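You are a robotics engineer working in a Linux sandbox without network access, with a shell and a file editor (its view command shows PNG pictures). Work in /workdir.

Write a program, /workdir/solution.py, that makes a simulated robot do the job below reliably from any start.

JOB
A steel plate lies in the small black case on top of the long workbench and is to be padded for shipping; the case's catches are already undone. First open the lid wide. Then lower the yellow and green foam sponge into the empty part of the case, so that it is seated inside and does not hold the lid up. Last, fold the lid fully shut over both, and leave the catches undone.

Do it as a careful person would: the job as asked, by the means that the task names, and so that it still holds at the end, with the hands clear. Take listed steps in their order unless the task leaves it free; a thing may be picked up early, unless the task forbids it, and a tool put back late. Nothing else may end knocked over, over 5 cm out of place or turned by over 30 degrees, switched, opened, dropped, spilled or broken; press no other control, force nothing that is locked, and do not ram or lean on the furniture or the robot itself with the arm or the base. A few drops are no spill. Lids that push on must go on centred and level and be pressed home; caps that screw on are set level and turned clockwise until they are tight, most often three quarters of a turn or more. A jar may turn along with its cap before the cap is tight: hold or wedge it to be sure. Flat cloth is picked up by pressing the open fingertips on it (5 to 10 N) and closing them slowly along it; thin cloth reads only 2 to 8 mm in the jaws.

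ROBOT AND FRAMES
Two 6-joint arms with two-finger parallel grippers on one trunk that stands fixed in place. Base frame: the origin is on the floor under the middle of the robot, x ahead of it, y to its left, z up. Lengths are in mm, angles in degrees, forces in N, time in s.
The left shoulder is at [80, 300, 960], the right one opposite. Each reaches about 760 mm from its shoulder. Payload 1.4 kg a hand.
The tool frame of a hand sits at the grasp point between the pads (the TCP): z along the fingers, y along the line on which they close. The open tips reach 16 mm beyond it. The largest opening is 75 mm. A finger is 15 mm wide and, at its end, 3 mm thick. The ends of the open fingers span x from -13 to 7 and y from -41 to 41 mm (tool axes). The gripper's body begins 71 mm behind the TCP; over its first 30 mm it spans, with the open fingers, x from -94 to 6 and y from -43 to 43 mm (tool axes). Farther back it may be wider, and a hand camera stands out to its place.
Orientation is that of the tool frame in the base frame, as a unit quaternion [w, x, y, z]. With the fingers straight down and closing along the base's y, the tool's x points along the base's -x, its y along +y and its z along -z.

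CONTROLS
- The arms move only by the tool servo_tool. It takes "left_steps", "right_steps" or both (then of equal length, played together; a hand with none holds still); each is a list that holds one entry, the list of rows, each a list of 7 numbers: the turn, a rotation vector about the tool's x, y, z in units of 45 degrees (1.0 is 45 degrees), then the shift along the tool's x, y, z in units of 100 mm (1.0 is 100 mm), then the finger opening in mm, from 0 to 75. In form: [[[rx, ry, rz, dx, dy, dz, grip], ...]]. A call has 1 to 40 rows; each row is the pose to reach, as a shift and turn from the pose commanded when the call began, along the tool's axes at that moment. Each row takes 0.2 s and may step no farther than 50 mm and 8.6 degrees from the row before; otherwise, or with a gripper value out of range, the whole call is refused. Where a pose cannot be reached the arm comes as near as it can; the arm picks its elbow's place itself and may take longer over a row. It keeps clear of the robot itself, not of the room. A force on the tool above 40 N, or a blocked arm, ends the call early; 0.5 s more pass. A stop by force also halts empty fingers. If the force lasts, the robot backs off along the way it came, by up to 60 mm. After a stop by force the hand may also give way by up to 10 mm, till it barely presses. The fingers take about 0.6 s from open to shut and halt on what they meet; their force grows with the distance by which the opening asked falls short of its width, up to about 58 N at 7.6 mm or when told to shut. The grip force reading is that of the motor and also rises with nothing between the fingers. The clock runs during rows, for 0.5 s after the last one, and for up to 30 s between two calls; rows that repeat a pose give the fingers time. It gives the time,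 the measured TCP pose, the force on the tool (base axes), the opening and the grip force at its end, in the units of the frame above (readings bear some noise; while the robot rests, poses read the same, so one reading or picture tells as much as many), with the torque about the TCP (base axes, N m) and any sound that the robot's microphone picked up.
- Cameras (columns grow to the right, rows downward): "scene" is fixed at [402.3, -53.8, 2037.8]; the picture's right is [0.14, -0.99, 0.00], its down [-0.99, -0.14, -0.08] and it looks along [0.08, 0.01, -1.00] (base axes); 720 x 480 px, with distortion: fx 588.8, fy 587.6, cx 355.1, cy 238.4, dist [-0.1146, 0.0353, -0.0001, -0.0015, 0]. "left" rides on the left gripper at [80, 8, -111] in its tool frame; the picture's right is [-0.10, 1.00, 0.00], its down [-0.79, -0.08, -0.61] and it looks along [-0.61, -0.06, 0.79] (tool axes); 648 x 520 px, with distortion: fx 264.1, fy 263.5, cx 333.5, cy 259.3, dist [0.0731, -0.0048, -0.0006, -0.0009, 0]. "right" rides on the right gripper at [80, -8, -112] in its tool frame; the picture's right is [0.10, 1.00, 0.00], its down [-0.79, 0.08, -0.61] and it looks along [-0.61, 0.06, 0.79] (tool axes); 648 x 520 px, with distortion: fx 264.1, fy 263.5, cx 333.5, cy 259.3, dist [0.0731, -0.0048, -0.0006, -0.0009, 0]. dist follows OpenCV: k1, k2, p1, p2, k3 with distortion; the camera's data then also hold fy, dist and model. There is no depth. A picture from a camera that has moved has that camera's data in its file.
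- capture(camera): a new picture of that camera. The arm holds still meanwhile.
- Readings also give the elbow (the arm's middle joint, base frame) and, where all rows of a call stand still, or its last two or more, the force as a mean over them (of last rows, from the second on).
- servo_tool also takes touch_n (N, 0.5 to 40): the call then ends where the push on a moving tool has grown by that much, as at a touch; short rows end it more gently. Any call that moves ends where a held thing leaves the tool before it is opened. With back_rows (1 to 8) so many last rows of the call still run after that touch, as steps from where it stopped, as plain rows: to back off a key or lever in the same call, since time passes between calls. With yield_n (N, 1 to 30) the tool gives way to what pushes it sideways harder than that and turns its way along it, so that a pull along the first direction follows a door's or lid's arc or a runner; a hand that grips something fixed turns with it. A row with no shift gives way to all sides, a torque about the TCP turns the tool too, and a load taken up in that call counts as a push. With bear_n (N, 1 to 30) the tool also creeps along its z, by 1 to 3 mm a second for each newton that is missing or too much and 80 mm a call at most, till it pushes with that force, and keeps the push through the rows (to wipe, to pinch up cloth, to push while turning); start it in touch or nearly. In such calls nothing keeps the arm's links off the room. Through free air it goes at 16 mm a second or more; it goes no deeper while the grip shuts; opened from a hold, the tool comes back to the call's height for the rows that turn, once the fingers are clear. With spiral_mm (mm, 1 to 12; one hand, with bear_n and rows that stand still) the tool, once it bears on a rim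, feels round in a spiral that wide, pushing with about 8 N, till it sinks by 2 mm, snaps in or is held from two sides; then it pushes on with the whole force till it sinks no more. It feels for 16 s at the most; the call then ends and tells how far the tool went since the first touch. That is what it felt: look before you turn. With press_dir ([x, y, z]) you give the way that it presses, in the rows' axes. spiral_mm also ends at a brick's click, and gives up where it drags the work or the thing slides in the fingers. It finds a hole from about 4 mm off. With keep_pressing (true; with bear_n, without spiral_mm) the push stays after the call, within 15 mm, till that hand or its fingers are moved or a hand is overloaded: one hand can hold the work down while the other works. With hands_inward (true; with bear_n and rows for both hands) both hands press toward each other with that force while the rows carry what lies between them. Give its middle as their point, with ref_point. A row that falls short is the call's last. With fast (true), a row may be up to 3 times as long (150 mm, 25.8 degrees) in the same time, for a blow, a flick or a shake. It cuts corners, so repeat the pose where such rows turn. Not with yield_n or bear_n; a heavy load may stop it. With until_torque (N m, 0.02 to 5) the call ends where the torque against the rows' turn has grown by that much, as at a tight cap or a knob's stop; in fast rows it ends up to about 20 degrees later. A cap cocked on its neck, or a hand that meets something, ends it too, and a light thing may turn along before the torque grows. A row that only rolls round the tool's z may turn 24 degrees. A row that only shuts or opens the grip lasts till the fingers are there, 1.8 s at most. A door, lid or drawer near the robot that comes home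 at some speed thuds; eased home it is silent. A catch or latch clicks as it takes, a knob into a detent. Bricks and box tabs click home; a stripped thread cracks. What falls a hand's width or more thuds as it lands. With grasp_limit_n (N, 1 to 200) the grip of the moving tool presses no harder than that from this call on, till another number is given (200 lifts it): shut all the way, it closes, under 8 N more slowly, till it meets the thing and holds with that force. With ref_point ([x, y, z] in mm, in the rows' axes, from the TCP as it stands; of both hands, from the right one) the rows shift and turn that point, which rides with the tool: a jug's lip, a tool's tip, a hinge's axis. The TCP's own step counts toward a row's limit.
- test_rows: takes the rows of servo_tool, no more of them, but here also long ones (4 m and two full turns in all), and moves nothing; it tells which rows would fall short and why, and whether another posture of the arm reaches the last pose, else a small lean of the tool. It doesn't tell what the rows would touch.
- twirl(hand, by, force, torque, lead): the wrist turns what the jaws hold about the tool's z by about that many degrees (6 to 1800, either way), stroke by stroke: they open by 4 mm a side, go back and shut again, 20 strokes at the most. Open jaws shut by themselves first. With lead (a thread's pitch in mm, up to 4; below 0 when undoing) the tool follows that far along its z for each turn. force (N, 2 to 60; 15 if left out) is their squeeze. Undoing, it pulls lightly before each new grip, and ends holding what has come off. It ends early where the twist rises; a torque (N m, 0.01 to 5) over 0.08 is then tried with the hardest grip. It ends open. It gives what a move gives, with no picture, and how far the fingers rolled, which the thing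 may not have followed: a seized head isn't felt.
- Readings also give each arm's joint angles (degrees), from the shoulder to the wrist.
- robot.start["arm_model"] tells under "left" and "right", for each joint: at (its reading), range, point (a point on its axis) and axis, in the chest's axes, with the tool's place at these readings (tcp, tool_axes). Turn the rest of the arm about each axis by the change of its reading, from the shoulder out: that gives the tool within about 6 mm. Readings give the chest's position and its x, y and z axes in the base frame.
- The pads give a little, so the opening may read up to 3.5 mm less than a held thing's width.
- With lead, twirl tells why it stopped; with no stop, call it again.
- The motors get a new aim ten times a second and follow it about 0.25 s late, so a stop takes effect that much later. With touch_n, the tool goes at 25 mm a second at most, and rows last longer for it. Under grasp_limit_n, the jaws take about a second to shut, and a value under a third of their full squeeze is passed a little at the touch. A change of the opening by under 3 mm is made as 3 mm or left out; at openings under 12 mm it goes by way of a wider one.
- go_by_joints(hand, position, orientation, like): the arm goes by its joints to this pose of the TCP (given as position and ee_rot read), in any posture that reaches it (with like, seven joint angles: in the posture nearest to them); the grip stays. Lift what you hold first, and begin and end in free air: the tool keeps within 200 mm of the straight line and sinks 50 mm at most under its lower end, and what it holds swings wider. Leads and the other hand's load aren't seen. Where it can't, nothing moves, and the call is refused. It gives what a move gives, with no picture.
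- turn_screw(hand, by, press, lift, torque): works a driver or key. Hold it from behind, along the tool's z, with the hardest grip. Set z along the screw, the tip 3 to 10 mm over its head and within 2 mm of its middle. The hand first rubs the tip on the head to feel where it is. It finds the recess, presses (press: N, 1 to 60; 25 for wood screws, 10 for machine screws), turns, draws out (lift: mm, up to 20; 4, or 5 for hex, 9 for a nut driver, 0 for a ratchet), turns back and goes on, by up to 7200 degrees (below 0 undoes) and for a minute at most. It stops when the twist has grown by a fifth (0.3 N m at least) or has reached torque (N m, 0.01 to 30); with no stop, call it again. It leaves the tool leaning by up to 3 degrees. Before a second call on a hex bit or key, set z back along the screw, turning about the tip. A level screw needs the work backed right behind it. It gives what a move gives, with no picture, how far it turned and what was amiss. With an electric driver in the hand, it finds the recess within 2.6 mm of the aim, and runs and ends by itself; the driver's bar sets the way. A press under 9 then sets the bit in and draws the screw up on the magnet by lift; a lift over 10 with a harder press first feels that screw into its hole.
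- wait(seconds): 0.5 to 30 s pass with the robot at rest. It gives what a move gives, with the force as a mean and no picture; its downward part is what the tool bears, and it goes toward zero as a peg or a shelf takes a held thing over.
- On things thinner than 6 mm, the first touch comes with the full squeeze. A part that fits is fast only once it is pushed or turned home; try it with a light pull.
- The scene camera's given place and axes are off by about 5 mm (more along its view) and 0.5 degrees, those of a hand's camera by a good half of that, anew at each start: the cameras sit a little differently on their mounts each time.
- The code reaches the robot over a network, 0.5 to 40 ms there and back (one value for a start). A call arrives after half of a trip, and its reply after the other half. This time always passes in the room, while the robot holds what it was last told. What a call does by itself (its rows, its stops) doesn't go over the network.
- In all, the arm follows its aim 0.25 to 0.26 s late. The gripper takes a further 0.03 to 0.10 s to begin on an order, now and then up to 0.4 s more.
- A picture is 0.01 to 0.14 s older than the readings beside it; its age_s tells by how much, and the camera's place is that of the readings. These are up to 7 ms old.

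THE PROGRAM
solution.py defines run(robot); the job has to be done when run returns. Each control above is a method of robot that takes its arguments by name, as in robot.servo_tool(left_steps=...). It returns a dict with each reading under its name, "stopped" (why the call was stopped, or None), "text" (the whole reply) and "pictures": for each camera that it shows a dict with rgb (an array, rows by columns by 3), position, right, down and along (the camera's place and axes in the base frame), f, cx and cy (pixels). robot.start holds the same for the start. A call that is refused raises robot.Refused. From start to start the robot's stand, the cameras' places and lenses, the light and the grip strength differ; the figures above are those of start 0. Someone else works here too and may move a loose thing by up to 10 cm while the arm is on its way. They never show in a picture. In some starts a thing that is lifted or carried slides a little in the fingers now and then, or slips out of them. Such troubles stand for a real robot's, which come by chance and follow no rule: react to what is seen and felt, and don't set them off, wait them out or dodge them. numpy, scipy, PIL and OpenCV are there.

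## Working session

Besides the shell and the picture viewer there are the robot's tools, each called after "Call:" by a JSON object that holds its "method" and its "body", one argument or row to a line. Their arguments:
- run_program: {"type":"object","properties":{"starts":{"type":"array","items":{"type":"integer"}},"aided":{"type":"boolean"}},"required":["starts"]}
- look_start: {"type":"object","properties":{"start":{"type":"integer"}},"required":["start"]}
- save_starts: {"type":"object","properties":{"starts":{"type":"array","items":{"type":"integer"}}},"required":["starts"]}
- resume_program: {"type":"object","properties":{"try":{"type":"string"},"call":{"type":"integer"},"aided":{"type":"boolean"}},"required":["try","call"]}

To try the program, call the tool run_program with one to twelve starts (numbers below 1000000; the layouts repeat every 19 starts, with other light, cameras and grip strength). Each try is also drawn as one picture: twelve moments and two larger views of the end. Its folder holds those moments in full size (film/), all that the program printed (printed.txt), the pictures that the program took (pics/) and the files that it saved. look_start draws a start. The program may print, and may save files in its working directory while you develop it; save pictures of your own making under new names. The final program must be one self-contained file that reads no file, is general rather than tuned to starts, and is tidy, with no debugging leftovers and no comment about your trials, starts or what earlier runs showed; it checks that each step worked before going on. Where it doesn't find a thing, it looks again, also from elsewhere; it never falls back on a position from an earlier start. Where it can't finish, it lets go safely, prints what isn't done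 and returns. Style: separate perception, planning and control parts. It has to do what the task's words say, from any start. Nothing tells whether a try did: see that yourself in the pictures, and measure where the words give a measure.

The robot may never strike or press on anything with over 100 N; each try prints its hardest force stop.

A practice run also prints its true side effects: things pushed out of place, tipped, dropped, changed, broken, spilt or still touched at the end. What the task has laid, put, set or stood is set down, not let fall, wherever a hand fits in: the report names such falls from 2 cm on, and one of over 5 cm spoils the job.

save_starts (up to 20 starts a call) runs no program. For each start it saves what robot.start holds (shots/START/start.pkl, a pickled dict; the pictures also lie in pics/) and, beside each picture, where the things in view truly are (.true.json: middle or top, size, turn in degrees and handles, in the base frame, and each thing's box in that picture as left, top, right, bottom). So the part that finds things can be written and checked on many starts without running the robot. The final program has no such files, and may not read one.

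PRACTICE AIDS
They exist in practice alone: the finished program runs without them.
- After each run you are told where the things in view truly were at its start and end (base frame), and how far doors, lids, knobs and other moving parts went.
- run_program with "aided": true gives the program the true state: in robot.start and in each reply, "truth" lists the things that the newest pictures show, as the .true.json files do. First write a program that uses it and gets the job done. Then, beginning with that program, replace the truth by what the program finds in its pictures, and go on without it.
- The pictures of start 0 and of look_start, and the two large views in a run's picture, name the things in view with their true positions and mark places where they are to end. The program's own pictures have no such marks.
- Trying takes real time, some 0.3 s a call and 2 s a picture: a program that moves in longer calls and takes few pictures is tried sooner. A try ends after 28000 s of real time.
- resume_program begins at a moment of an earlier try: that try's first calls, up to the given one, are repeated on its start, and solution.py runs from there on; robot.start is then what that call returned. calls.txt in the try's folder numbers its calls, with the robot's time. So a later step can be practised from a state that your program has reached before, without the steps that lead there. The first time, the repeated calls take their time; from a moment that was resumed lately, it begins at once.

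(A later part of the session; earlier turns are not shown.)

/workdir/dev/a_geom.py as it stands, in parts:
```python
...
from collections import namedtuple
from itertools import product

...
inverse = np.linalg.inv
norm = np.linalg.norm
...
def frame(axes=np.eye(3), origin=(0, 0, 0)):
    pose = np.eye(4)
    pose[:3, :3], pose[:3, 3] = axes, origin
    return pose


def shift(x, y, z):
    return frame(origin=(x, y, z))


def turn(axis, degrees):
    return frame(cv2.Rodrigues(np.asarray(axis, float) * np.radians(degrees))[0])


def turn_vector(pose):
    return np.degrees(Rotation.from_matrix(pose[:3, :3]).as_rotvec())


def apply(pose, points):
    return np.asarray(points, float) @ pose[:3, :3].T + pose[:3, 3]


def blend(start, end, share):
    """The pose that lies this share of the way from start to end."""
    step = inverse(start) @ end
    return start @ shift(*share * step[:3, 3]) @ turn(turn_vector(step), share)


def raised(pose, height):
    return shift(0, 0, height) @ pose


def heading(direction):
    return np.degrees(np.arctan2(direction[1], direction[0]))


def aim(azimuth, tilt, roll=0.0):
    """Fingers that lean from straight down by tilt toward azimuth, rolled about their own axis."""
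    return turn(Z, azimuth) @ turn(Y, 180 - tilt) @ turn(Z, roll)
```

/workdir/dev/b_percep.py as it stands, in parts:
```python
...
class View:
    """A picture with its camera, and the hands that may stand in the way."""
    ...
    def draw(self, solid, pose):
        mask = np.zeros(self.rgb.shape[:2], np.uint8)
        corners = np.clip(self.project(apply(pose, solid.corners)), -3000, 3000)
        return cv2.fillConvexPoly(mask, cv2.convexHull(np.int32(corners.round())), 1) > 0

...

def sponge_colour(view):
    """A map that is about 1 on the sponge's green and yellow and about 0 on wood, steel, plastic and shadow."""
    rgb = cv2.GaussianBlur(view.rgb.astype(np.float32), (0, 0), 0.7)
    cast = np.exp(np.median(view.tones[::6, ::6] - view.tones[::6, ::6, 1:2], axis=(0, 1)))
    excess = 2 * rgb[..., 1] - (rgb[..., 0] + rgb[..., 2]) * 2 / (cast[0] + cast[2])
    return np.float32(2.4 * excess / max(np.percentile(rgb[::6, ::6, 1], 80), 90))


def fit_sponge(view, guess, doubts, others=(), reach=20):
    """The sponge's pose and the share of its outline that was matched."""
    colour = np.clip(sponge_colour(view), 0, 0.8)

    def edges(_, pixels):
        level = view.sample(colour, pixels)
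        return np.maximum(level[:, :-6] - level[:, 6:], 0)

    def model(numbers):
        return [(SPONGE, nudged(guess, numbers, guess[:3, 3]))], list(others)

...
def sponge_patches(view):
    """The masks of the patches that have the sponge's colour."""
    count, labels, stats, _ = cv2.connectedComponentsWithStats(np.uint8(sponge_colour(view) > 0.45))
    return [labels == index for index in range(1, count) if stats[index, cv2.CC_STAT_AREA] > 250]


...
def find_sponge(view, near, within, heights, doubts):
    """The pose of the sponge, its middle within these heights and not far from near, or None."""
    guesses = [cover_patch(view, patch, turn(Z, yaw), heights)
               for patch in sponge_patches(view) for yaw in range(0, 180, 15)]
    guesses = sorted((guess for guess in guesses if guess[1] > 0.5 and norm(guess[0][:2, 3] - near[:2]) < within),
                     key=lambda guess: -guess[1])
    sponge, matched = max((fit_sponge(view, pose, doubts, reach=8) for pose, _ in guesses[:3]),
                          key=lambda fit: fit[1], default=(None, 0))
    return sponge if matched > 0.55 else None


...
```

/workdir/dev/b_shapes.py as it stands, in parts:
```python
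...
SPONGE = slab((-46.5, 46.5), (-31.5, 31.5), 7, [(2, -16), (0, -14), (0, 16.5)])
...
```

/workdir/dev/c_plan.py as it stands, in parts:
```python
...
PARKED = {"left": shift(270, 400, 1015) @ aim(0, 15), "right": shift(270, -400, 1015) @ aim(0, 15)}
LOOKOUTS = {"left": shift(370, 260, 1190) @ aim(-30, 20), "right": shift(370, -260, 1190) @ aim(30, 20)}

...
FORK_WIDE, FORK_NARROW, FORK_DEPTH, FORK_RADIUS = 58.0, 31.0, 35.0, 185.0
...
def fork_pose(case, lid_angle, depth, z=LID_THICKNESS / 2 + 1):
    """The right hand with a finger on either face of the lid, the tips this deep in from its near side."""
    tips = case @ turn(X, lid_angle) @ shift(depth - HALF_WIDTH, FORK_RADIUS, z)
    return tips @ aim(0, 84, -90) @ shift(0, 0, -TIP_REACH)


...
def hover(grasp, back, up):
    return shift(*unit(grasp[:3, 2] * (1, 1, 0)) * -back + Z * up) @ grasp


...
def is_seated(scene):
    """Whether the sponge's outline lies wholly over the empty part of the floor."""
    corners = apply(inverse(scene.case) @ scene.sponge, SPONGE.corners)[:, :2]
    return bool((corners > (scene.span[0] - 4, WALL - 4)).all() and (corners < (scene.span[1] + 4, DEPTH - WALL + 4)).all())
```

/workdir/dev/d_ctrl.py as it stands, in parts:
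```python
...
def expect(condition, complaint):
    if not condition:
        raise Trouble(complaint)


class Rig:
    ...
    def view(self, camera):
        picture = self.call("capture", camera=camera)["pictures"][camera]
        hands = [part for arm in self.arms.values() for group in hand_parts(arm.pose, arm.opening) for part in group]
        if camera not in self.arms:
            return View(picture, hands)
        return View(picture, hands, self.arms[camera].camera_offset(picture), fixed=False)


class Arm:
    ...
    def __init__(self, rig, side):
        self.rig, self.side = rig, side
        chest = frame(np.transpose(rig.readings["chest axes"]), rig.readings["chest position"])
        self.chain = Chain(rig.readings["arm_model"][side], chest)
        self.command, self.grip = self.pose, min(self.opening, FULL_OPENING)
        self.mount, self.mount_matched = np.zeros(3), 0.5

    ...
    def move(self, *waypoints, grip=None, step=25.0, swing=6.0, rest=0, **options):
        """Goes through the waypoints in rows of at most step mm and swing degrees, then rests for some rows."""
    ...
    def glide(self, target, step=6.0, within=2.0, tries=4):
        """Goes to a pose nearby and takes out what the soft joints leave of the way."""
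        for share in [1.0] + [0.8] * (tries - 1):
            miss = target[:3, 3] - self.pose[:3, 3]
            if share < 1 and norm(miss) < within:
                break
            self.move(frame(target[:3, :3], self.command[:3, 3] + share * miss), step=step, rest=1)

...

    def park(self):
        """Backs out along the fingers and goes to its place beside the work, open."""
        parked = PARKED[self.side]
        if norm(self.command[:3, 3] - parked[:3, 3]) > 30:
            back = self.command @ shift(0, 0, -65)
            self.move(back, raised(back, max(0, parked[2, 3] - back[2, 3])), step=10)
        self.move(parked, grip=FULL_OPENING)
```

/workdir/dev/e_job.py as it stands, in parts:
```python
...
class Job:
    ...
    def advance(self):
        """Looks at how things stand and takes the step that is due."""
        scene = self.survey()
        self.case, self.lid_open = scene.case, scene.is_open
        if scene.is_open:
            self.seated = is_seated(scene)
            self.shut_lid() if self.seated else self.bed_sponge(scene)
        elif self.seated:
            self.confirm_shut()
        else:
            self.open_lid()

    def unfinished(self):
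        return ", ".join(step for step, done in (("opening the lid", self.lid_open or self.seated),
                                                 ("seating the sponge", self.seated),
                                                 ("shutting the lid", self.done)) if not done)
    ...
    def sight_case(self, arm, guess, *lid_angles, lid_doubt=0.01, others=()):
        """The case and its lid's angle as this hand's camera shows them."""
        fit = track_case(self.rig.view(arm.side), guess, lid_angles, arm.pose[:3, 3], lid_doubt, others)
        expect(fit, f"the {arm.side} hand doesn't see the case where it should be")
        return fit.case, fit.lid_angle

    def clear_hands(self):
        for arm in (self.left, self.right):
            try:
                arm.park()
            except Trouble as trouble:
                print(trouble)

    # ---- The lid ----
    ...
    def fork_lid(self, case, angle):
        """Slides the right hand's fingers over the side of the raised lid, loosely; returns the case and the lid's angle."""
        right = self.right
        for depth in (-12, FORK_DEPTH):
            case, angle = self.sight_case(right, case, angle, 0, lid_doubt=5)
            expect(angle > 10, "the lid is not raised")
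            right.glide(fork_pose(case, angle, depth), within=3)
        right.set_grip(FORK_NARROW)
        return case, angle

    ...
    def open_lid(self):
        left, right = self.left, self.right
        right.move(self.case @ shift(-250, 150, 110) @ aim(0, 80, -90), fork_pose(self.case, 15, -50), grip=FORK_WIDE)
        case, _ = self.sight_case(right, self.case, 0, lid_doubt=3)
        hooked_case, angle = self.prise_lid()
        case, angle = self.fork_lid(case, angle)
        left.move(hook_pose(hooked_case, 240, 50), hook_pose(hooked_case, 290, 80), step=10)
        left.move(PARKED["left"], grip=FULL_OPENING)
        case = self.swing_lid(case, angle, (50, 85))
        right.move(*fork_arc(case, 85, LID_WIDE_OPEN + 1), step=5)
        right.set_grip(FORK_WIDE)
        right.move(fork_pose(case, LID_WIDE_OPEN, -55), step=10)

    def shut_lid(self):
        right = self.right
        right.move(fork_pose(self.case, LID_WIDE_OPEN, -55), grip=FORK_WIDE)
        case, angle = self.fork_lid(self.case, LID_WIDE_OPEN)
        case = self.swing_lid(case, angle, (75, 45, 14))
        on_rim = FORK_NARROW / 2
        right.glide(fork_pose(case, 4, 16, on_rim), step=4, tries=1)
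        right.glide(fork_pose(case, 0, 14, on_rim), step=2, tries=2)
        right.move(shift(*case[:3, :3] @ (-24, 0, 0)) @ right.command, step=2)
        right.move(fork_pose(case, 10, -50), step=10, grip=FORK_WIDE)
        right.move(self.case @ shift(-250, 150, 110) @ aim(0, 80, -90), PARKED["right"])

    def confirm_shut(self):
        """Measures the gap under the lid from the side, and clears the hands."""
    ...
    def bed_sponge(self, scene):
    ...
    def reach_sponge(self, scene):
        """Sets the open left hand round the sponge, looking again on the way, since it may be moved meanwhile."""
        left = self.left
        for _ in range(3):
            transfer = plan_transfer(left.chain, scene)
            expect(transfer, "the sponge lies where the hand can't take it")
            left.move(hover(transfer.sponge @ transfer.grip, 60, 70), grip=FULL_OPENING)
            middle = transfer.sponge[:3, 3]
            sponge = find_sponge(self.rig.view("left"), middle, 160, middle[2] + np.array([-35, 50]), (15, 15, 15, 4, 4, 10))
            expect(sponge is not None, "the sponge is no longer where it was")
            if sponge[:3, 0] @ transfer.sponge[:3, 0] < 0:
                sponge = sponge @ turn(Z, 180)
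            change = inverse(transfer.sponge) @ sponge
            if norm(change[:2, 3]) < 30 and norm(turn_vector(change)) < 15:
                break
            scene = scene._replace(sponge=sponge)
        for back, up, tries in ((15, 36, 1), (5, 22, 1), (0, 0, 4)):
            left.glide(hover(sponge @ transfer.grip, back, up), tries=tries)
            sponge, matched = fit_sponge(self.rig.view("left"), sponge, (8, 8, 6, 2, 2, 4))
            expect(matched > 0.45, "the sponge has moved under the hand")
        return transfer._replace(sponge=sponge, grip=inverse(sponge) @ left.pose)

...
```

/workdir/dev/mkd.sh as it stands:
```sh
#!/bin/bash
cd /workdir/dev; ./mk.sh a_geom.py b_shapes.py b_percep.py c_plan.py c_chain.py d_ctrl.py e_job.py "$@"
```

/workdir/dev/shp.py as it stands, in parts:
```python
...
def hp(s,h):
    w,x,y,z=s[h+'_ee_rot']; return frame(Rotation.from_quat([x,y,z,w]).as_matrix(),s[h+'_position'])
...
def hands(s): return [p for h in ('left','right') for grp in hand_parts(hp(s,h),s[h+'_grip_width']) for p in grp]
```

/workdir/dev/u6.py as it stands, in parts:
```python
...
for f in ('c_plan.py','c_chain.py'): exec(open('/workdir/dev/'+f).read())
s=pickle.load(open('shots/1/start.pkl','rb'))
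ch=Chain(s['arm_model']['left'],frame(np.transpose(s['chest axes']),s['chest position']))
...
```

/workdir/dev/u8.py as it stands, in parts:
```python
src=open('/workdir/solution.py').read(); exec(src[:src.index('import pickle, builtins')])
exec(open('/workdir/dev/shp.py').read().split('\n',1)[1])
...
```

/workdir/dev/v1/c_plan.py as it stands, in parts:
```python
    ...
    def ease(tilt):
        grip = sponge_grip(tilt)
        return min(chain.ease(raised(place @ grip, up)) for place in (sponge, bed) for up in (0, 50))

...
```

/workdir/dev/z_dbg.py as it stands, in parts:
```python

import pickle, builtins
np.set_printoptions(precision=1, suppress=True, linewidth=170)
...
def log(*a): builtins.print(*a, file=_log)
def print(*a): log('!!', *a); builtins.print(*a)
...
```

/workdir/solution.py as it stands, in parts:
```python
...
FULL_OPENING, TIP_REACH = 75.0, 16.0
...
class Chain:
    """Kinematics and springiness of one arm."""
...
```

View /tmp/a.png

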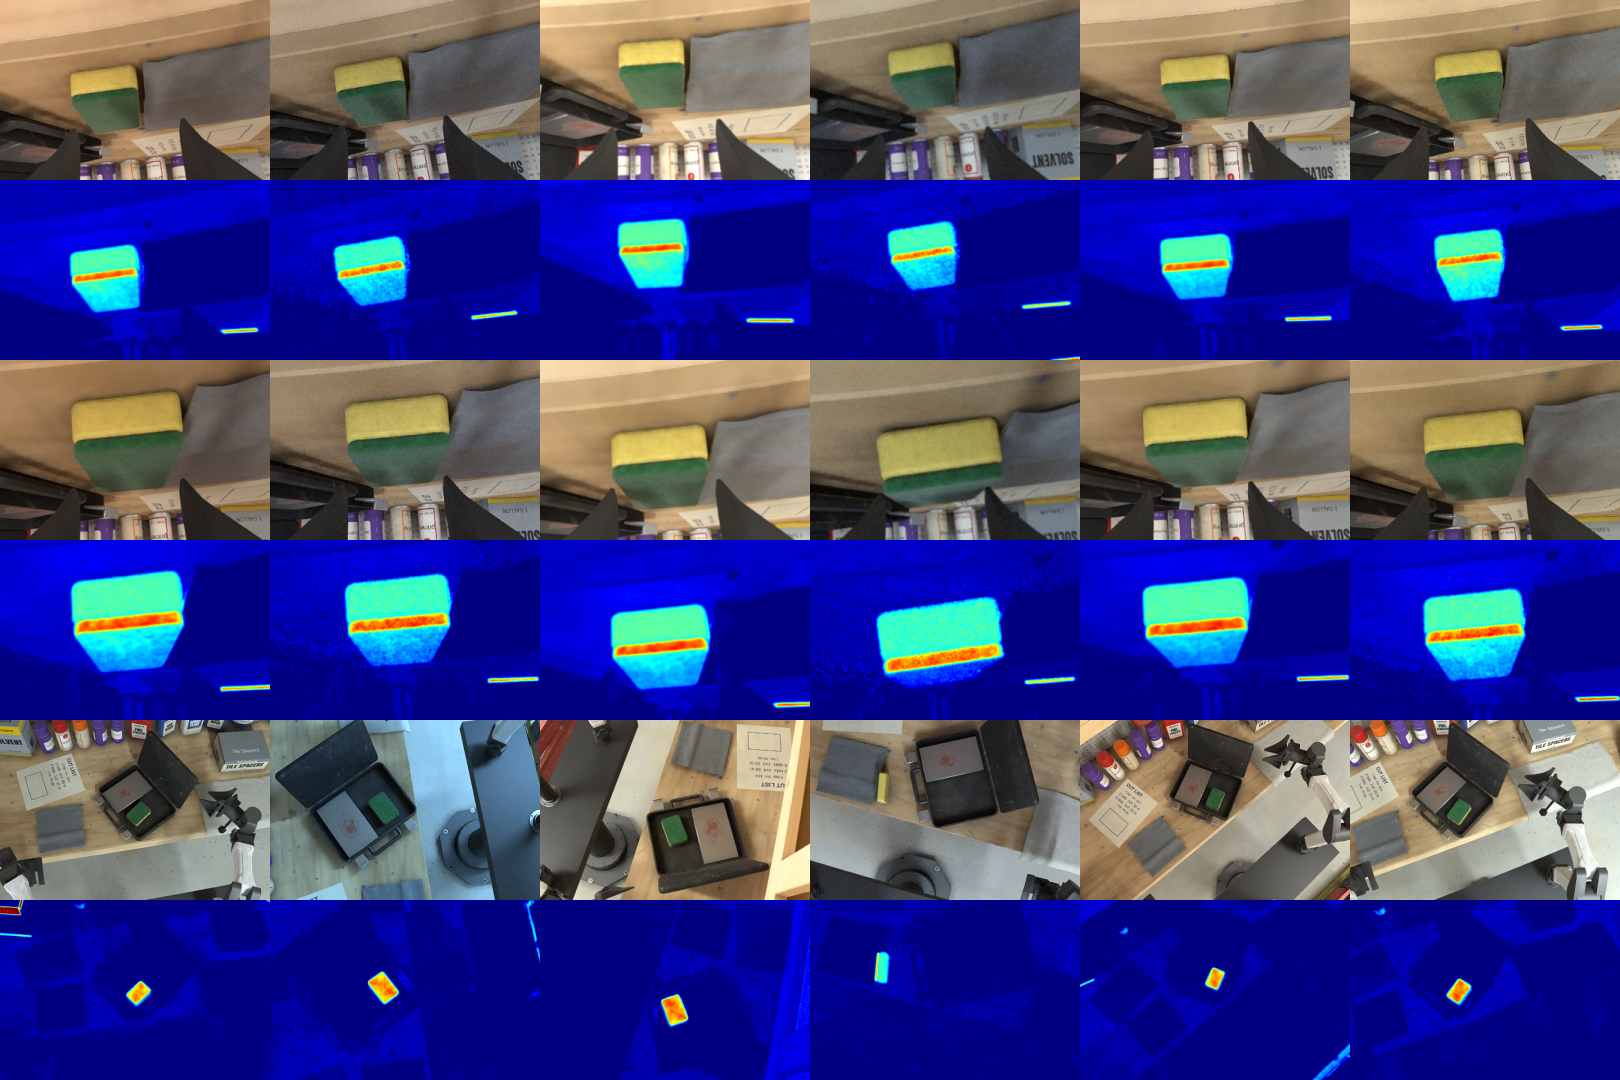

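```bash
cd /workdir; python3 - <<'E'
p='dev/b_percep.py'; s=open(p).read()
a=s.index('def sponge_colour'); b=s.index('    def edges(_, pixels)')
s=s[:a]+'''def sponge_colour(view):
    """A map that is 0.5 to 1.5 on the sponge's green and yellow and about 0 on wood, steel, plastic and shadow."""
    excess = np.log(cv2.GaussianBlur(view.rgb.astype(np.float32), (0, 0), 0.8) + 25) @ np.float32([-2, 4, -2])
    return excess - np.median(excess[::4, ::4])


def fit_sponge(view, guess, doubts, reach):
    """The sponge's pose and the share of its outline that was matched."""
    colour, drawn = sponge_colour(view), view.draw(SPONGE, guess)
    if not drawn.any():
        return guess, 0.0
    colour = np.clip(colour / max(0.6, np.percentile(colour[drawn], 30)), 0, 1)

'''+s[b:]
s=s.replace('guess[:3, 3]))], list(others)','guess[:3, 3]))], []')
s=s.replace('sponge_colour(view) > 0.45','sponge_colour(view) > 0.4')
s=s.replace('''    sponge, matched = max((fit_sponge(view, pose, doubts, reach=8) for pose, _ in guesses[:3]),
                          key=lambda fit: fit[1], default=(None, 0))
    return sponge if matched > 0.55 else None''','''    sponge, matched = max((fit_sponge(view, pose, doubts, reach) for pose, _ in guesses[:4] for reach in (6, 18)),
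                          key=lambda fit: fit[1], default=(None, 0))
    return sponge if matched > 0.75 else None''')
open(p,'w').write(s)
E
cat > dev/u11.py <<'E'
exec(open('/workdir/dev/shp.py').read())
import sys
np.set_printoptions(precision=1)
_f=fit_sponge; M=[]
def fit_sponge(*a):
    r=_f(*a); M.append(round(float(r[1]),2)); return r
for d in sys.argv[1:]:
    S=pickle.load(open(d+'/state.pkl','rb')); mount=[x for x in S.values() if x][-1]['left'][2]
    P=None; print(d)
    for f in sorted(glob.glob(d+'/snap*_left.pkl'))[3:7]:
        s=pickle.load(open(f,'rb')); H=hp(s,'left'); v=View(s['pictures']['left'],hands(s),H[:3,:3]@mount,False); M.clear()
        T=s['truth']; c=np.array([t for t in T if t['name']=='sponge'][0]['centre'],float)
        if P is None:
            P=find_sponge(v,c,200,(c[2]-35,c[2]+50),(15,15,15,4,4,10)); 
            if P[0,0]<0: P=P@turn(Z,180)
        else: P,m=fit_sponge(v,P,(8,8,6,2,2,4),20)
        print('  ',P[:3,3],turn_vector(P),apply(inverse(P),H[:3,3]),M)
    for f in sorted(glob.glob(d+'/snap*_scene.pkl'))[1:3]:
        s=pickle.load(open(f,'rb')); v=View(s['pictures']['scene'],hands(s)); M.clear()
        c=np.array([t for t in s['truth'] if t['name']=='sponge'][0]['centre'],float)
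        P=find_sponge(v,c,200,(940,942),(10,10,1,.01,.01,10)); print('   scene',P is not None and (P[:3,3]-c,round(heading(P[:3,0]))),M)
E
python3 dev/u11.py runs/017_start*
```

```text
runs/017_start3
   [469.6 132.2 956.7] [-0.9 -2.3  1. ] [-80.1  20.5  65.4] [0.94, 0.94, 0.94, 0.94, 0.94, 0.94, 0.41, 0.42]
   [471.4 132.4 952.2] [-1.1 -3.   1.4] [-33.5  -1.1  54.3] [0.89]
   [470.4 132.2 950.7] [-1.2 -3.2  2.1] [-17.8  -2.   40.8] [0.83]
   [465.3 133.5 951.7] [-1.2 -2.5  1.7] [-15.8  -0.8  11.9] [0.94]
   scene (array([-0.3, 11.1,  6. ]), -1) [1.0, 1.0, 0.95, 0.91, 0.91, 0.86, 0.36, 0.55]
   scene (array([6.3, 9.3, 1. ]), 123) [1.0, 1.0, 1.0, 1.0, 0.82, 0.91, 0.64, 0.68]
runs/017_start4
   [462.1  69.9 963.7] [-3.8 -2.   0.1] [-72.7  16.2  61.7] [0.98, 0.98, 0.97, 0.97, 0.69, 0.86, 0.36, 0.43]
   [464.6  73.3 959.7] [-4.4 -2.6 -0. ] [-32.9  -7.7  50.1] [0.91]
   [464.6  74.3 959.3] [-4.6 -2.9 -0.7] [-20.3  -5.4  40. ] [0.84]
   [461.1  76.8 958.9] [-4.3 -3.  -0.8] [-14.9  -3.5  12. ] [0.9]
   scene (array([ 1. , -1.8,  6. ]), 0) [1.0, 1.0, 0.86, 0.82, 0.96, 0.86, 0.36, 0.36]
   scene (array([ 2.2, -5. ,  1. ]), 120) [1.0, 1.0, 1.0, 1.0, 1.0, 1.0, 0.43, 0.39]
runs/017_start5
   [421.6 197.8 924.6] [1.3 2.6 0.5] [-87.1  13.9  94.8] [0.93, 0.93, 0.76, 0.76, 0.84, 0.86, 0.28, 0.35]
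   [422.7 196.5 927.2] [1.6 3.1 0. ] [-37.3   2.3  43.1] [0.79]
   [422.7 196.1 928.1] [1.8 3.3 0.7] [-31.4   1.8  32.1] [0.89]
   [422.5 194.2 928.8] [1.8 3.6 0.8] [-20.1   2.3  12.5] [0.86]
   scene (array([ 0.9, 17.3,  6. ]), 0) [1.0, 1.0, 1.0, 1.0, 1.0, 1.0, 0.5, 0.5]
   scene (array([ 3.1, 20.5,  1. ]), 126) [1.0, 1.0, 1.0, 1.0, 0.86, 0.79, 0.96, 0.96]
runs/017_start6
   [469.1 145.4 923. ] [-1.9  3.6  0.7] [-93.6   5.1  91. ] [0.87, 0.85, 0.79, 0.79, 0.85, 0.83, 0.52, 0.48]
   [470.4 144.9 926.3] [-2.2  4.3  2. ] [-20.3  -9.1  32.2] [0.9]
   [471.  146.7 927.7] [-3.4  5.1  3.4] [-8.8 -7.2 24.7] [0.83]
   [471.7 146.7 928.5] [-3.2  5.1  3.2] [-1.  -8.3 -0. ] [0.2]
   scene (array([-3.6, 12.9,  6. ]), -1) [1.0, 1.0, 1.0, 1.0, 0.96, 0.96, 0.43, 0.29]
   scene False [0.32, 0.36, 0.36, 0.36, 0.29, 0.29, 0.46, 0.46]
runs/017_start7
   [468.7  80.2 951.2] [ 0.7 -0.7 -1.4] [-75.9   1.2  67.9] [0.95, 1.0, 0.9, 0.95, 0.89, 0.9, 0.38, 0.39]
   [470.2  82.4 949.1] [ 0.6 -0.9 -1.5] [-33.2  -5.   49.2] [0.82]
   [470.2  83.2 947.9] [ 0.5 -1.2 -1.5] [-19.   -2.2  42.8] [0.78]
   [467.3  83.4 947.4] [ 0.9 -1.1 -1.6] [-15.3  -0.2  12.1] [0.91]
   scene (array([  5.8, -10.2,   6. ]), 1) [1.0, 1.0, 1.0, 1.0, 0.95, 0.91, 0.36, 0.5]
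   scene (array([ 10.2, -12.7,   1. ]), 116) [1.0, 1.0, 1.0, 1.0, 0.95, 1.0, 0.73, 0.68]
runs/017_start8
   [416.8 182.9 941.5] [-1.1  1.2 -2.3] [-76.   -0.3  77.9] [0.94, 0.92, 0.92, 0.92, 0.93, 0.89, 0.34, 0.37]
   [419.6 185.7 939.8] [-1.   0.9 -1.3] [-33.5  -5.9  51.8] [0.93]
   [420.6 186.8 939.1] [-1.1  0.3 -1.5] [-24.3  -1.8  37. ] [0.82]
   [416.8 187.2 940.7] [-1.4  1.3 -2. ] [-16.6  -0.4  10.8] [0.93]
   scene (array([ 5.3, -3.4,  6. ]), 0) [0.95, 0.86, 0.86, 0.86, 0.86, 0.91, 0.46, 0.5]
   scene (array([11.2, -4.2,  1. ]), 125) [1.0, 1.0, 1.0, 1.0, 0.83, 0.96, 0.68, 0.68]
```

```bash
cd /workdir; python3 - <<'E'
p='dev/e_job.py'; s=open(p).read()
s=s.replace('''        for back, up, tries in ((15, 36, 1), (5, 22, 1), (0, 0, 4)):
            left.glide(hover(sponge @ transfer.grip, back, up), tries=tries)
            sponge, matched = fit_sponge(self.rig.view("left"), sponge, (8, 8, 6, 2, 2, 4))
            expect(matched > 0.45, "the sponge has moved under the hand")''','''        for back, up, tries in ((15, 36, 1), (6, 23, 1), (2, 11, 1), (0, 0, 2)):
            left.glide(hover(sponge @ transfer.grip, back, up), within=3, tries=tries)
            sponge, matched = fit_sponge(self.rig.view("left"), sponge, (8, 8, 6, 2, 2, 4), 20)
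            expect(matched > 0.6, "the sponge has moved under the hand")''')
s=s.replace('''        if scene.is_open:
            self.seated = is_seated(scene)
            self.shut_lid() if self.seated else self.bed_sponge(scene)
        elif self.seated:
            self.confirm_shut()
        else:
            self.open_lid()
''','''        if scene.is_open:
            self.seated = is_seated(scene)
        if not self.seated and not scene.is_open:
            self.open_lid()
        elif not self.seated:
            self.bed_sponge(scene)
        else:
            if scene.is_open:
                self.shut_lid()
            self.confirm_shut()
''')
s=s.replace('''        right.move(fork_pose(case, 10, -50), step=10, grip=FORK_WIDE)
        right.move(self.case @ shift(-250, 150, 110) @ aim(0, 80, -90), PARKED["right"])
''','''        right.move(fork_pose(case, 10, -50), step=10, grip=FORK_WIDE)
''')
s=s.replace('''        right = self.right
        right.move(self.case @ shift(-250, 150, 110) @ aim(0, 80, -90), fork_pose(self.case, 12, -60), grip=FORK_WIDE)
        _, angle = self.sight_case(right, self.case, 0, 8, lid_doubt=4)
''','''        _, angle = self.sight_from_side()
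''')
s=s.replace('''        right.move(self.case @ shift(-250, 150, 110) @ aim(0, 80, -90), fork_pose(self.case, 15, -50), grip=FORK_WIDE)
        case, _ = self.sight_case(right, self.case, 0, lid_doubt=3)
''','''        case, _ = self.sight_from_side()
''')
s=s.replace('''    def clear_hands(self):
        for arm in (self.left, self.right):
            try:
                arm.park()
            except Trouble as trouble:
                print(trouble)
''','''    def sight_from_side(self):
        """Brings the right hand beside the lowered lid; returns the case and the lid's angle as seen from there."""
        beside = fork_pose(self.case, 15, -50)
        if norm(self.right.command[:3, 3] - beside[:3, 3]) > 80:
            self.right.move(self.case @ shift(-250, 150, 110) @ aim(0, 80, -90), grip=FORK_WIDE)
        self.right.move(beside, grip=FORK_WIDE, step=15)
        return self.sight_case(self.right, self.case, 0, 8, lid_doubt=4)

    def clear_hands(self):
        self.left.park()
        self.right.park()
''')
open(p,'w').write(s)
p='dev/d_ctrl.py'; s=open(p).read()
a=s.index('    def park(self)')
s=s[:a]+'''    def park(self):
        """Backs out along the fingers, rises and goes to its place beside the work, open; each as far as it can."""
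        parked = PARKED[self.side]
        if norm(self.command[:3, 3] - parked[:3, 3]) > 30:
            with suppress(Trouble):
                self.move(self.command @ shift(0, 0, -60), step=10)
            with suppress(Trouble):
                self.move(raised(self.command, max(0, parked[2, 3] - self.command[2, 3])), step=15)
            with suppress(Trouble):
                self.move(parked, grip=FULL_OPENING)
'''
open(p,'w').write(s)
p='dev/a_geom.py'; s=open(p).read()
s=s.replace('from itertools','from contextlib import suppress\nfrom itertools')
open(p,'w').write(s)
p='dev/c_plan.py'; s=open(p).read()
s=s.replace('shift(370, 260, 1190) @ aim(-30, 20)','shift(360, 130, 1130) @ aim(-30, 26)').replace('shift(370, -260, 1190) @ aim(30, 20)','shift(360, -130, 1130) @ aim(30, 26)')
open(p,'w').write(s)
E
dev/mkd.sh z_dbg.py; cat > dev/u12.py <<'E'
src=open('/workdir/solution.py').read(); exec(src[:src.index('import pickle, builtins')])
exec(open('/workdir/dev/shp.py').read().split('\n',1)[1])
s=pickle.load(open('shots/1/start.pkl','rb'))
for h in ('left','right'):
    ch=Chain(s['arm_model'][h],frame(np.transpose(s['chest axes']),s['chest position']))
    print([round(ch.ease(blend(PARKED[h],LOOKOUTS[h],u))) for u in np.linspace(0,1,6)])
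E
python3 dev/u12.py; sed -n '/plan_transfer/,$p' runs/017_start4/log.txt | cut -c1-150 | sed 's/ case=.*//' | grep -v fit_sponge | tail -46
```

```text
[16, 13, 11, 10, 7, 2]
[16, 13, 11, 10, 7, 2]
#43 t82.9 l [446  74 970] e[ 0 -2  6] 0.7 g75.1/0.1 el110 lid=105 sp=[470,90,936],y0,p0,r0
#45 t86.8 l [447  74 971] e[ 1 -3  7] 1.1 g38.3/6.5 el110 lid=105 sp=[471,87,937],y1,p7,r-11
    held_patch [331.4 204.7]
#47 t88.6 l [ 446   76 1000] e[ 0  0 -8] 0.8 g35.3/6.7 el104 lid=105 sp=[469,89,962],y2,p5,r-10
#48 t92.3 l [ 447   80 1009] e[-2 -1  1] 0.5 g35.3/6.3 el104 lid=105 sp=[459,69,975],y29,p-4,r-2
    held_patch [329.7 195.6]
    track_case [-6.  -7.4 23.8] [-0.7 -5.2 -0.5] ang 105.0 m 0.88 tcp [-17.2 358.3  26.6]
#51 t95.3 l [ 450   65 1020] e[ 0  1 -6] 1.2 g35.3/6.6 el104 lid=105 sp=[465,56,983],y28,p0,r-4
#52 t96.5 l [ 449   64 1023] e[ 0  0 -9] 1.2 g35.3/6.6 el104 lid=105 sp=[464,55,987],y28,p0,r-4
#53 t97.4 l [ 449   64 1027] e[ 1  0 -9] 1.0 g35.3/6.1 el103 lid=105 sp=[464,55,990],y28,p0,r-4
#54 t101.2 l [ 516  -67 1049] e[0 2 4] 0.7 g35.3/6.9 el64 lid=105 sp=[534,-73,1007],y28,p2,r-4
#55 t103.3 l [ 489 -120 1036] e[-1  2  7] 0.5 g35.3/6.0 el64 lid=105 sp=[507,-123,993],y27,p3,r-3
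    held_patch [329.7 195.8]
#57 t105.1 l [ 493 -122 1005] e[0 1 4] 0.9 g35.3/6.7 el62 lid=105 sp=[511,-123,961],y28,p3,r0
#58 t107.1 l [ 496 -123  989] e[0 0 8] 1.0 g35.3/6.4 el57 lid=105 sp=[512,-122,945],y28,p-8,r-5
#59 t108.2 l [ 496 -123  988] e[1 0 8] 1.0 g75.1/0.1 el58 lid=105 sp=[512,-121,941],y29,p0,r0
#60 t111.0 l [ 473  -83 1035] e[ 2 -3 -5] 0.3 g75.1/0.0 el63 lid=105 sp=[512,-121,941],y29,p0,r0
#61 t115.9 l [ 270  397 1014] e[ 1 -3 -1] 0.4 g75.1/0.0 el107 lid=105 sp=[512,-121,941],y29,p0,r0
    follow_case [ 633.9 -220.1  958.5] 28.0 ang 105 m 0.91
    empty_span [-145.    9.]
    is_seated True [-62.7 140.  -18. ]
#63 t117.5 r [ 468 -377 1138] e[1 1 4] 0.7 g58.0/0.1 el119 lid=105 sp=[512,-121,941],y29,p0,r0
    track_case [ 5.5  3.  -6.3] [-1.   1.  -0.2] ang 105.0 m 0.91 tcp [-226.4  -61.   185.5]
#65 t120.5 r [ 507 -355 1122] e[-3  0  0] 0.5 g58.0/0.0 el115 lid=105 sp=[512,-121,941],y29,p0,r0
#66 t121.4 r [ 511 -355 1126] e[-3  0  0] 0.4 g58.0/0.0 el113 lid=105 sp=[512,-121,941],y29,p0,r0
    track_case [ 0.5  1.2 -0.2] [0.1 0.2 0.2] ang 104.7 m 0.95 tcp [-179.2  -61.6  175. ]
#68 t124.1 r [ 552 -331 1126] e[-3  1  1] 0.5 g58.0/0.0 el106 lid=105 sp=[512,-121,941],y29,p0,r0
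#69 t125.1 r [ 553 -331 1127] e[-3  0  2] 0.3 g31.0/0.2 el106 lid=105 sp=[512,-121,941],y29,p0,r0
#70 t128.6 r [ 510 -249 1132] e[ 2 -2  0] 0.2 g31.0/0.1 el119 lid=77.4 sp=[512,-121,941],y29,p0,r0
    track_case [ 0.1 -1.1  0.6] [-0.1  0.2 -0. ] ang 76.9 m 0.95 tcp [-129.4   33.2  181.8]
#72 t132.5 r [ 466 -171 1085] e[ 0  1 -5] 1.4 g31.1/0.4 el135 lid=43.5 sp=[512,-121,941],y29,p0,r0
    track_case [1.7 0.2 1.6] [-0.4 -0.2 -0.3] ang 42.8 m 0.94 tcp [-131.8  122.8  133.9]
#74 t136.4 r [ 440 -125 1006] e[-1  0 -3] 1.4 g31.1/0.7 el152 lid=12.8 sp=[512,-121,941],y29,p0,r0
    track_case [1.  1.9 0.4] [-0.4 -0.6  0.7] ang 12.3 m 0.98 tcp [-133.3  176.    54.5]
#76 t139.0 r [ 422 -128  978] e[ 0 -1 -7] 1.6 g31.1/0.9 el159 lid=3.1 sp=[512,-121,941],y29,p0,r0
#77 t140.7 r [ 419 -128  972] e[ 0 -1 -3] 1.1 g31.0/0.1 el160 lid=1.2 sp=[512,-121,941],y29,p7,r-5
#78 t141.8 r [ 419 -128  972] e[ 1 -1  0] 0.6 g31.0/0.1 el160 lid=1.2 sp=[512,-121,941],y29,p7,r-5
#79 t144.8 r [ 399 -136  972] e[2 1 0] 0.1 g31.0/0.0 el165 lid=-0 sp=[512,-121,941],y29,p7,r-5
#80 t146.3 r [ 366 -160 1003] e[1 1 5] 0.5 g58.0/0.2 el169 lid=-0 sp=[512,-121,941],y29,p7,r-5
#81 t151.9 r [ 268 -399 1014] e[-2  1 -1] 0.4 g58.0/0.0 el107 lid=-0 sp=[512,-121,941],y29,p7,r-5
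    follow_case [ 633.4 -220.8  958.6] 28.2 ang 0 m 0.91
#83 t157.5 r [ 351 -170 1014] e[1 1 3] 0.2 g58.0/0.1 el170 lid=-0 sp=[512,-121,941],y29,p7,r-5
    track_case [ 3.3  0.7 -4.5] [-2.   0.9  0.3] ang -0.9 m 0.91 tcp [-228.   179.1   59.4]
#85 t158.3 l [ 271  398 1015] e[ 1 -2  0] 0.4 g75.1/0.0 el107 lid=-0 sp=[512,-121,941],y29,p7,r-5
#86 t160.5 r [ 294 -202 1017] e[0 1 0] 0.2 g58.0/0.1 el174 lid=-0 sp=[512,-121,941],y29,p7,r-5
#87 t165.1 r [ 269 -400 1013] e[-1  0 -2] 0.5 g75.1/0.0 el107 lid=-0 sp=[512,-121,941],y29,p7,r-5
```

```bash
cd /workdir; sed -i 's/shift(360, 130, 1130) @ aim(-30, 26)/shift(370, 130, 1115) @ aim(-30, 28)/; s/shift(360, -130, 1130) @ aim(30, 26)/shift(370, -130, 1115) @ aim(30, 28)/' dev/c_plan.py; dev/mkd.sh z_dbg.py; python3 dev/u12.py; python3 - <<'E'
import pickle,glob
for f in sorted(glob.glob('/workdir/runs/017_start4/snap*.pkl'))[-4:]:
    s=pickle.load(open(f,'rb')); print(f[-20:],[t for t in s['truth'] if t['name']=='sponge'])
E
cat > dev/sum.sh <<'E'
#!/bin/bash
# usage: sum.sh RUN  : events and weakest matches of each start
for d in /workdir/runs/$1_start*; do echo "== $(basename $d) minm $(grep -E 'track_case|follow_case|find_case' $d/log.txt | grep -oE ' m [0-9.]+' | cut -c4- | sort -n | head -3 | tr '\n' ' ') $(grep is_seated $d/log.txt | tail -1) held $(grep held_patch $d/log.txt | cut -c15- | tr -d '\n')"; grep -E '!!|None$' $d/log.txt | cut -c1-${2:-170} | uniq | head -${3:-8}; done
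E
chmod +x dev/sum.sh
```

```text
[16, 14, 14, 13, 12, 9]
[16, 14, 14, 13, 12, 9]
t4/snap073_right.pkl [{'name': 'sponge', 'centre': [512.0, -121.0, 941.0], 'corners': [[507.0, -175.0, 928.0], [560.0, -146.0, 928.0], [517.0, -67.0, 928.0], [464.0, -96.0, 928.0]], 'top_z': 957.0}]
t4/snap075_right.pkl [{'name': 'sponge', 'centre': [512.0, -121.0, 941.0], 'corners': [[507.0, -175.0, 928.0], [560.0, -146.0, 928.0], [517.0, -67.0, 928.0], [464.0, -96.0, 928.0]], 'top_z': 957.0}]
t4/snap082_scene.pkl [{'name': 'sponge', 'centre': [512.0, -121.0, 941.0], 'corners': [[507.0, -175.0, 928.0], [560.0, -146.0, 943.0], [517.0, -67.0, 928.0], [464.0, -96.0, 928.0]], 'top_z': 957.0}]
t4/snap084_right.pkl [{'name': 'sponge', 'centre': [512.0, -121.0, 941.0], 'corners': [[507.0, -175.0, 928.0], [560.0, -146.0, 943.0], [517.0, -67.0, 928.0], [464.0, -96.0, 928.0]], 'top_z': 957.0}]
```

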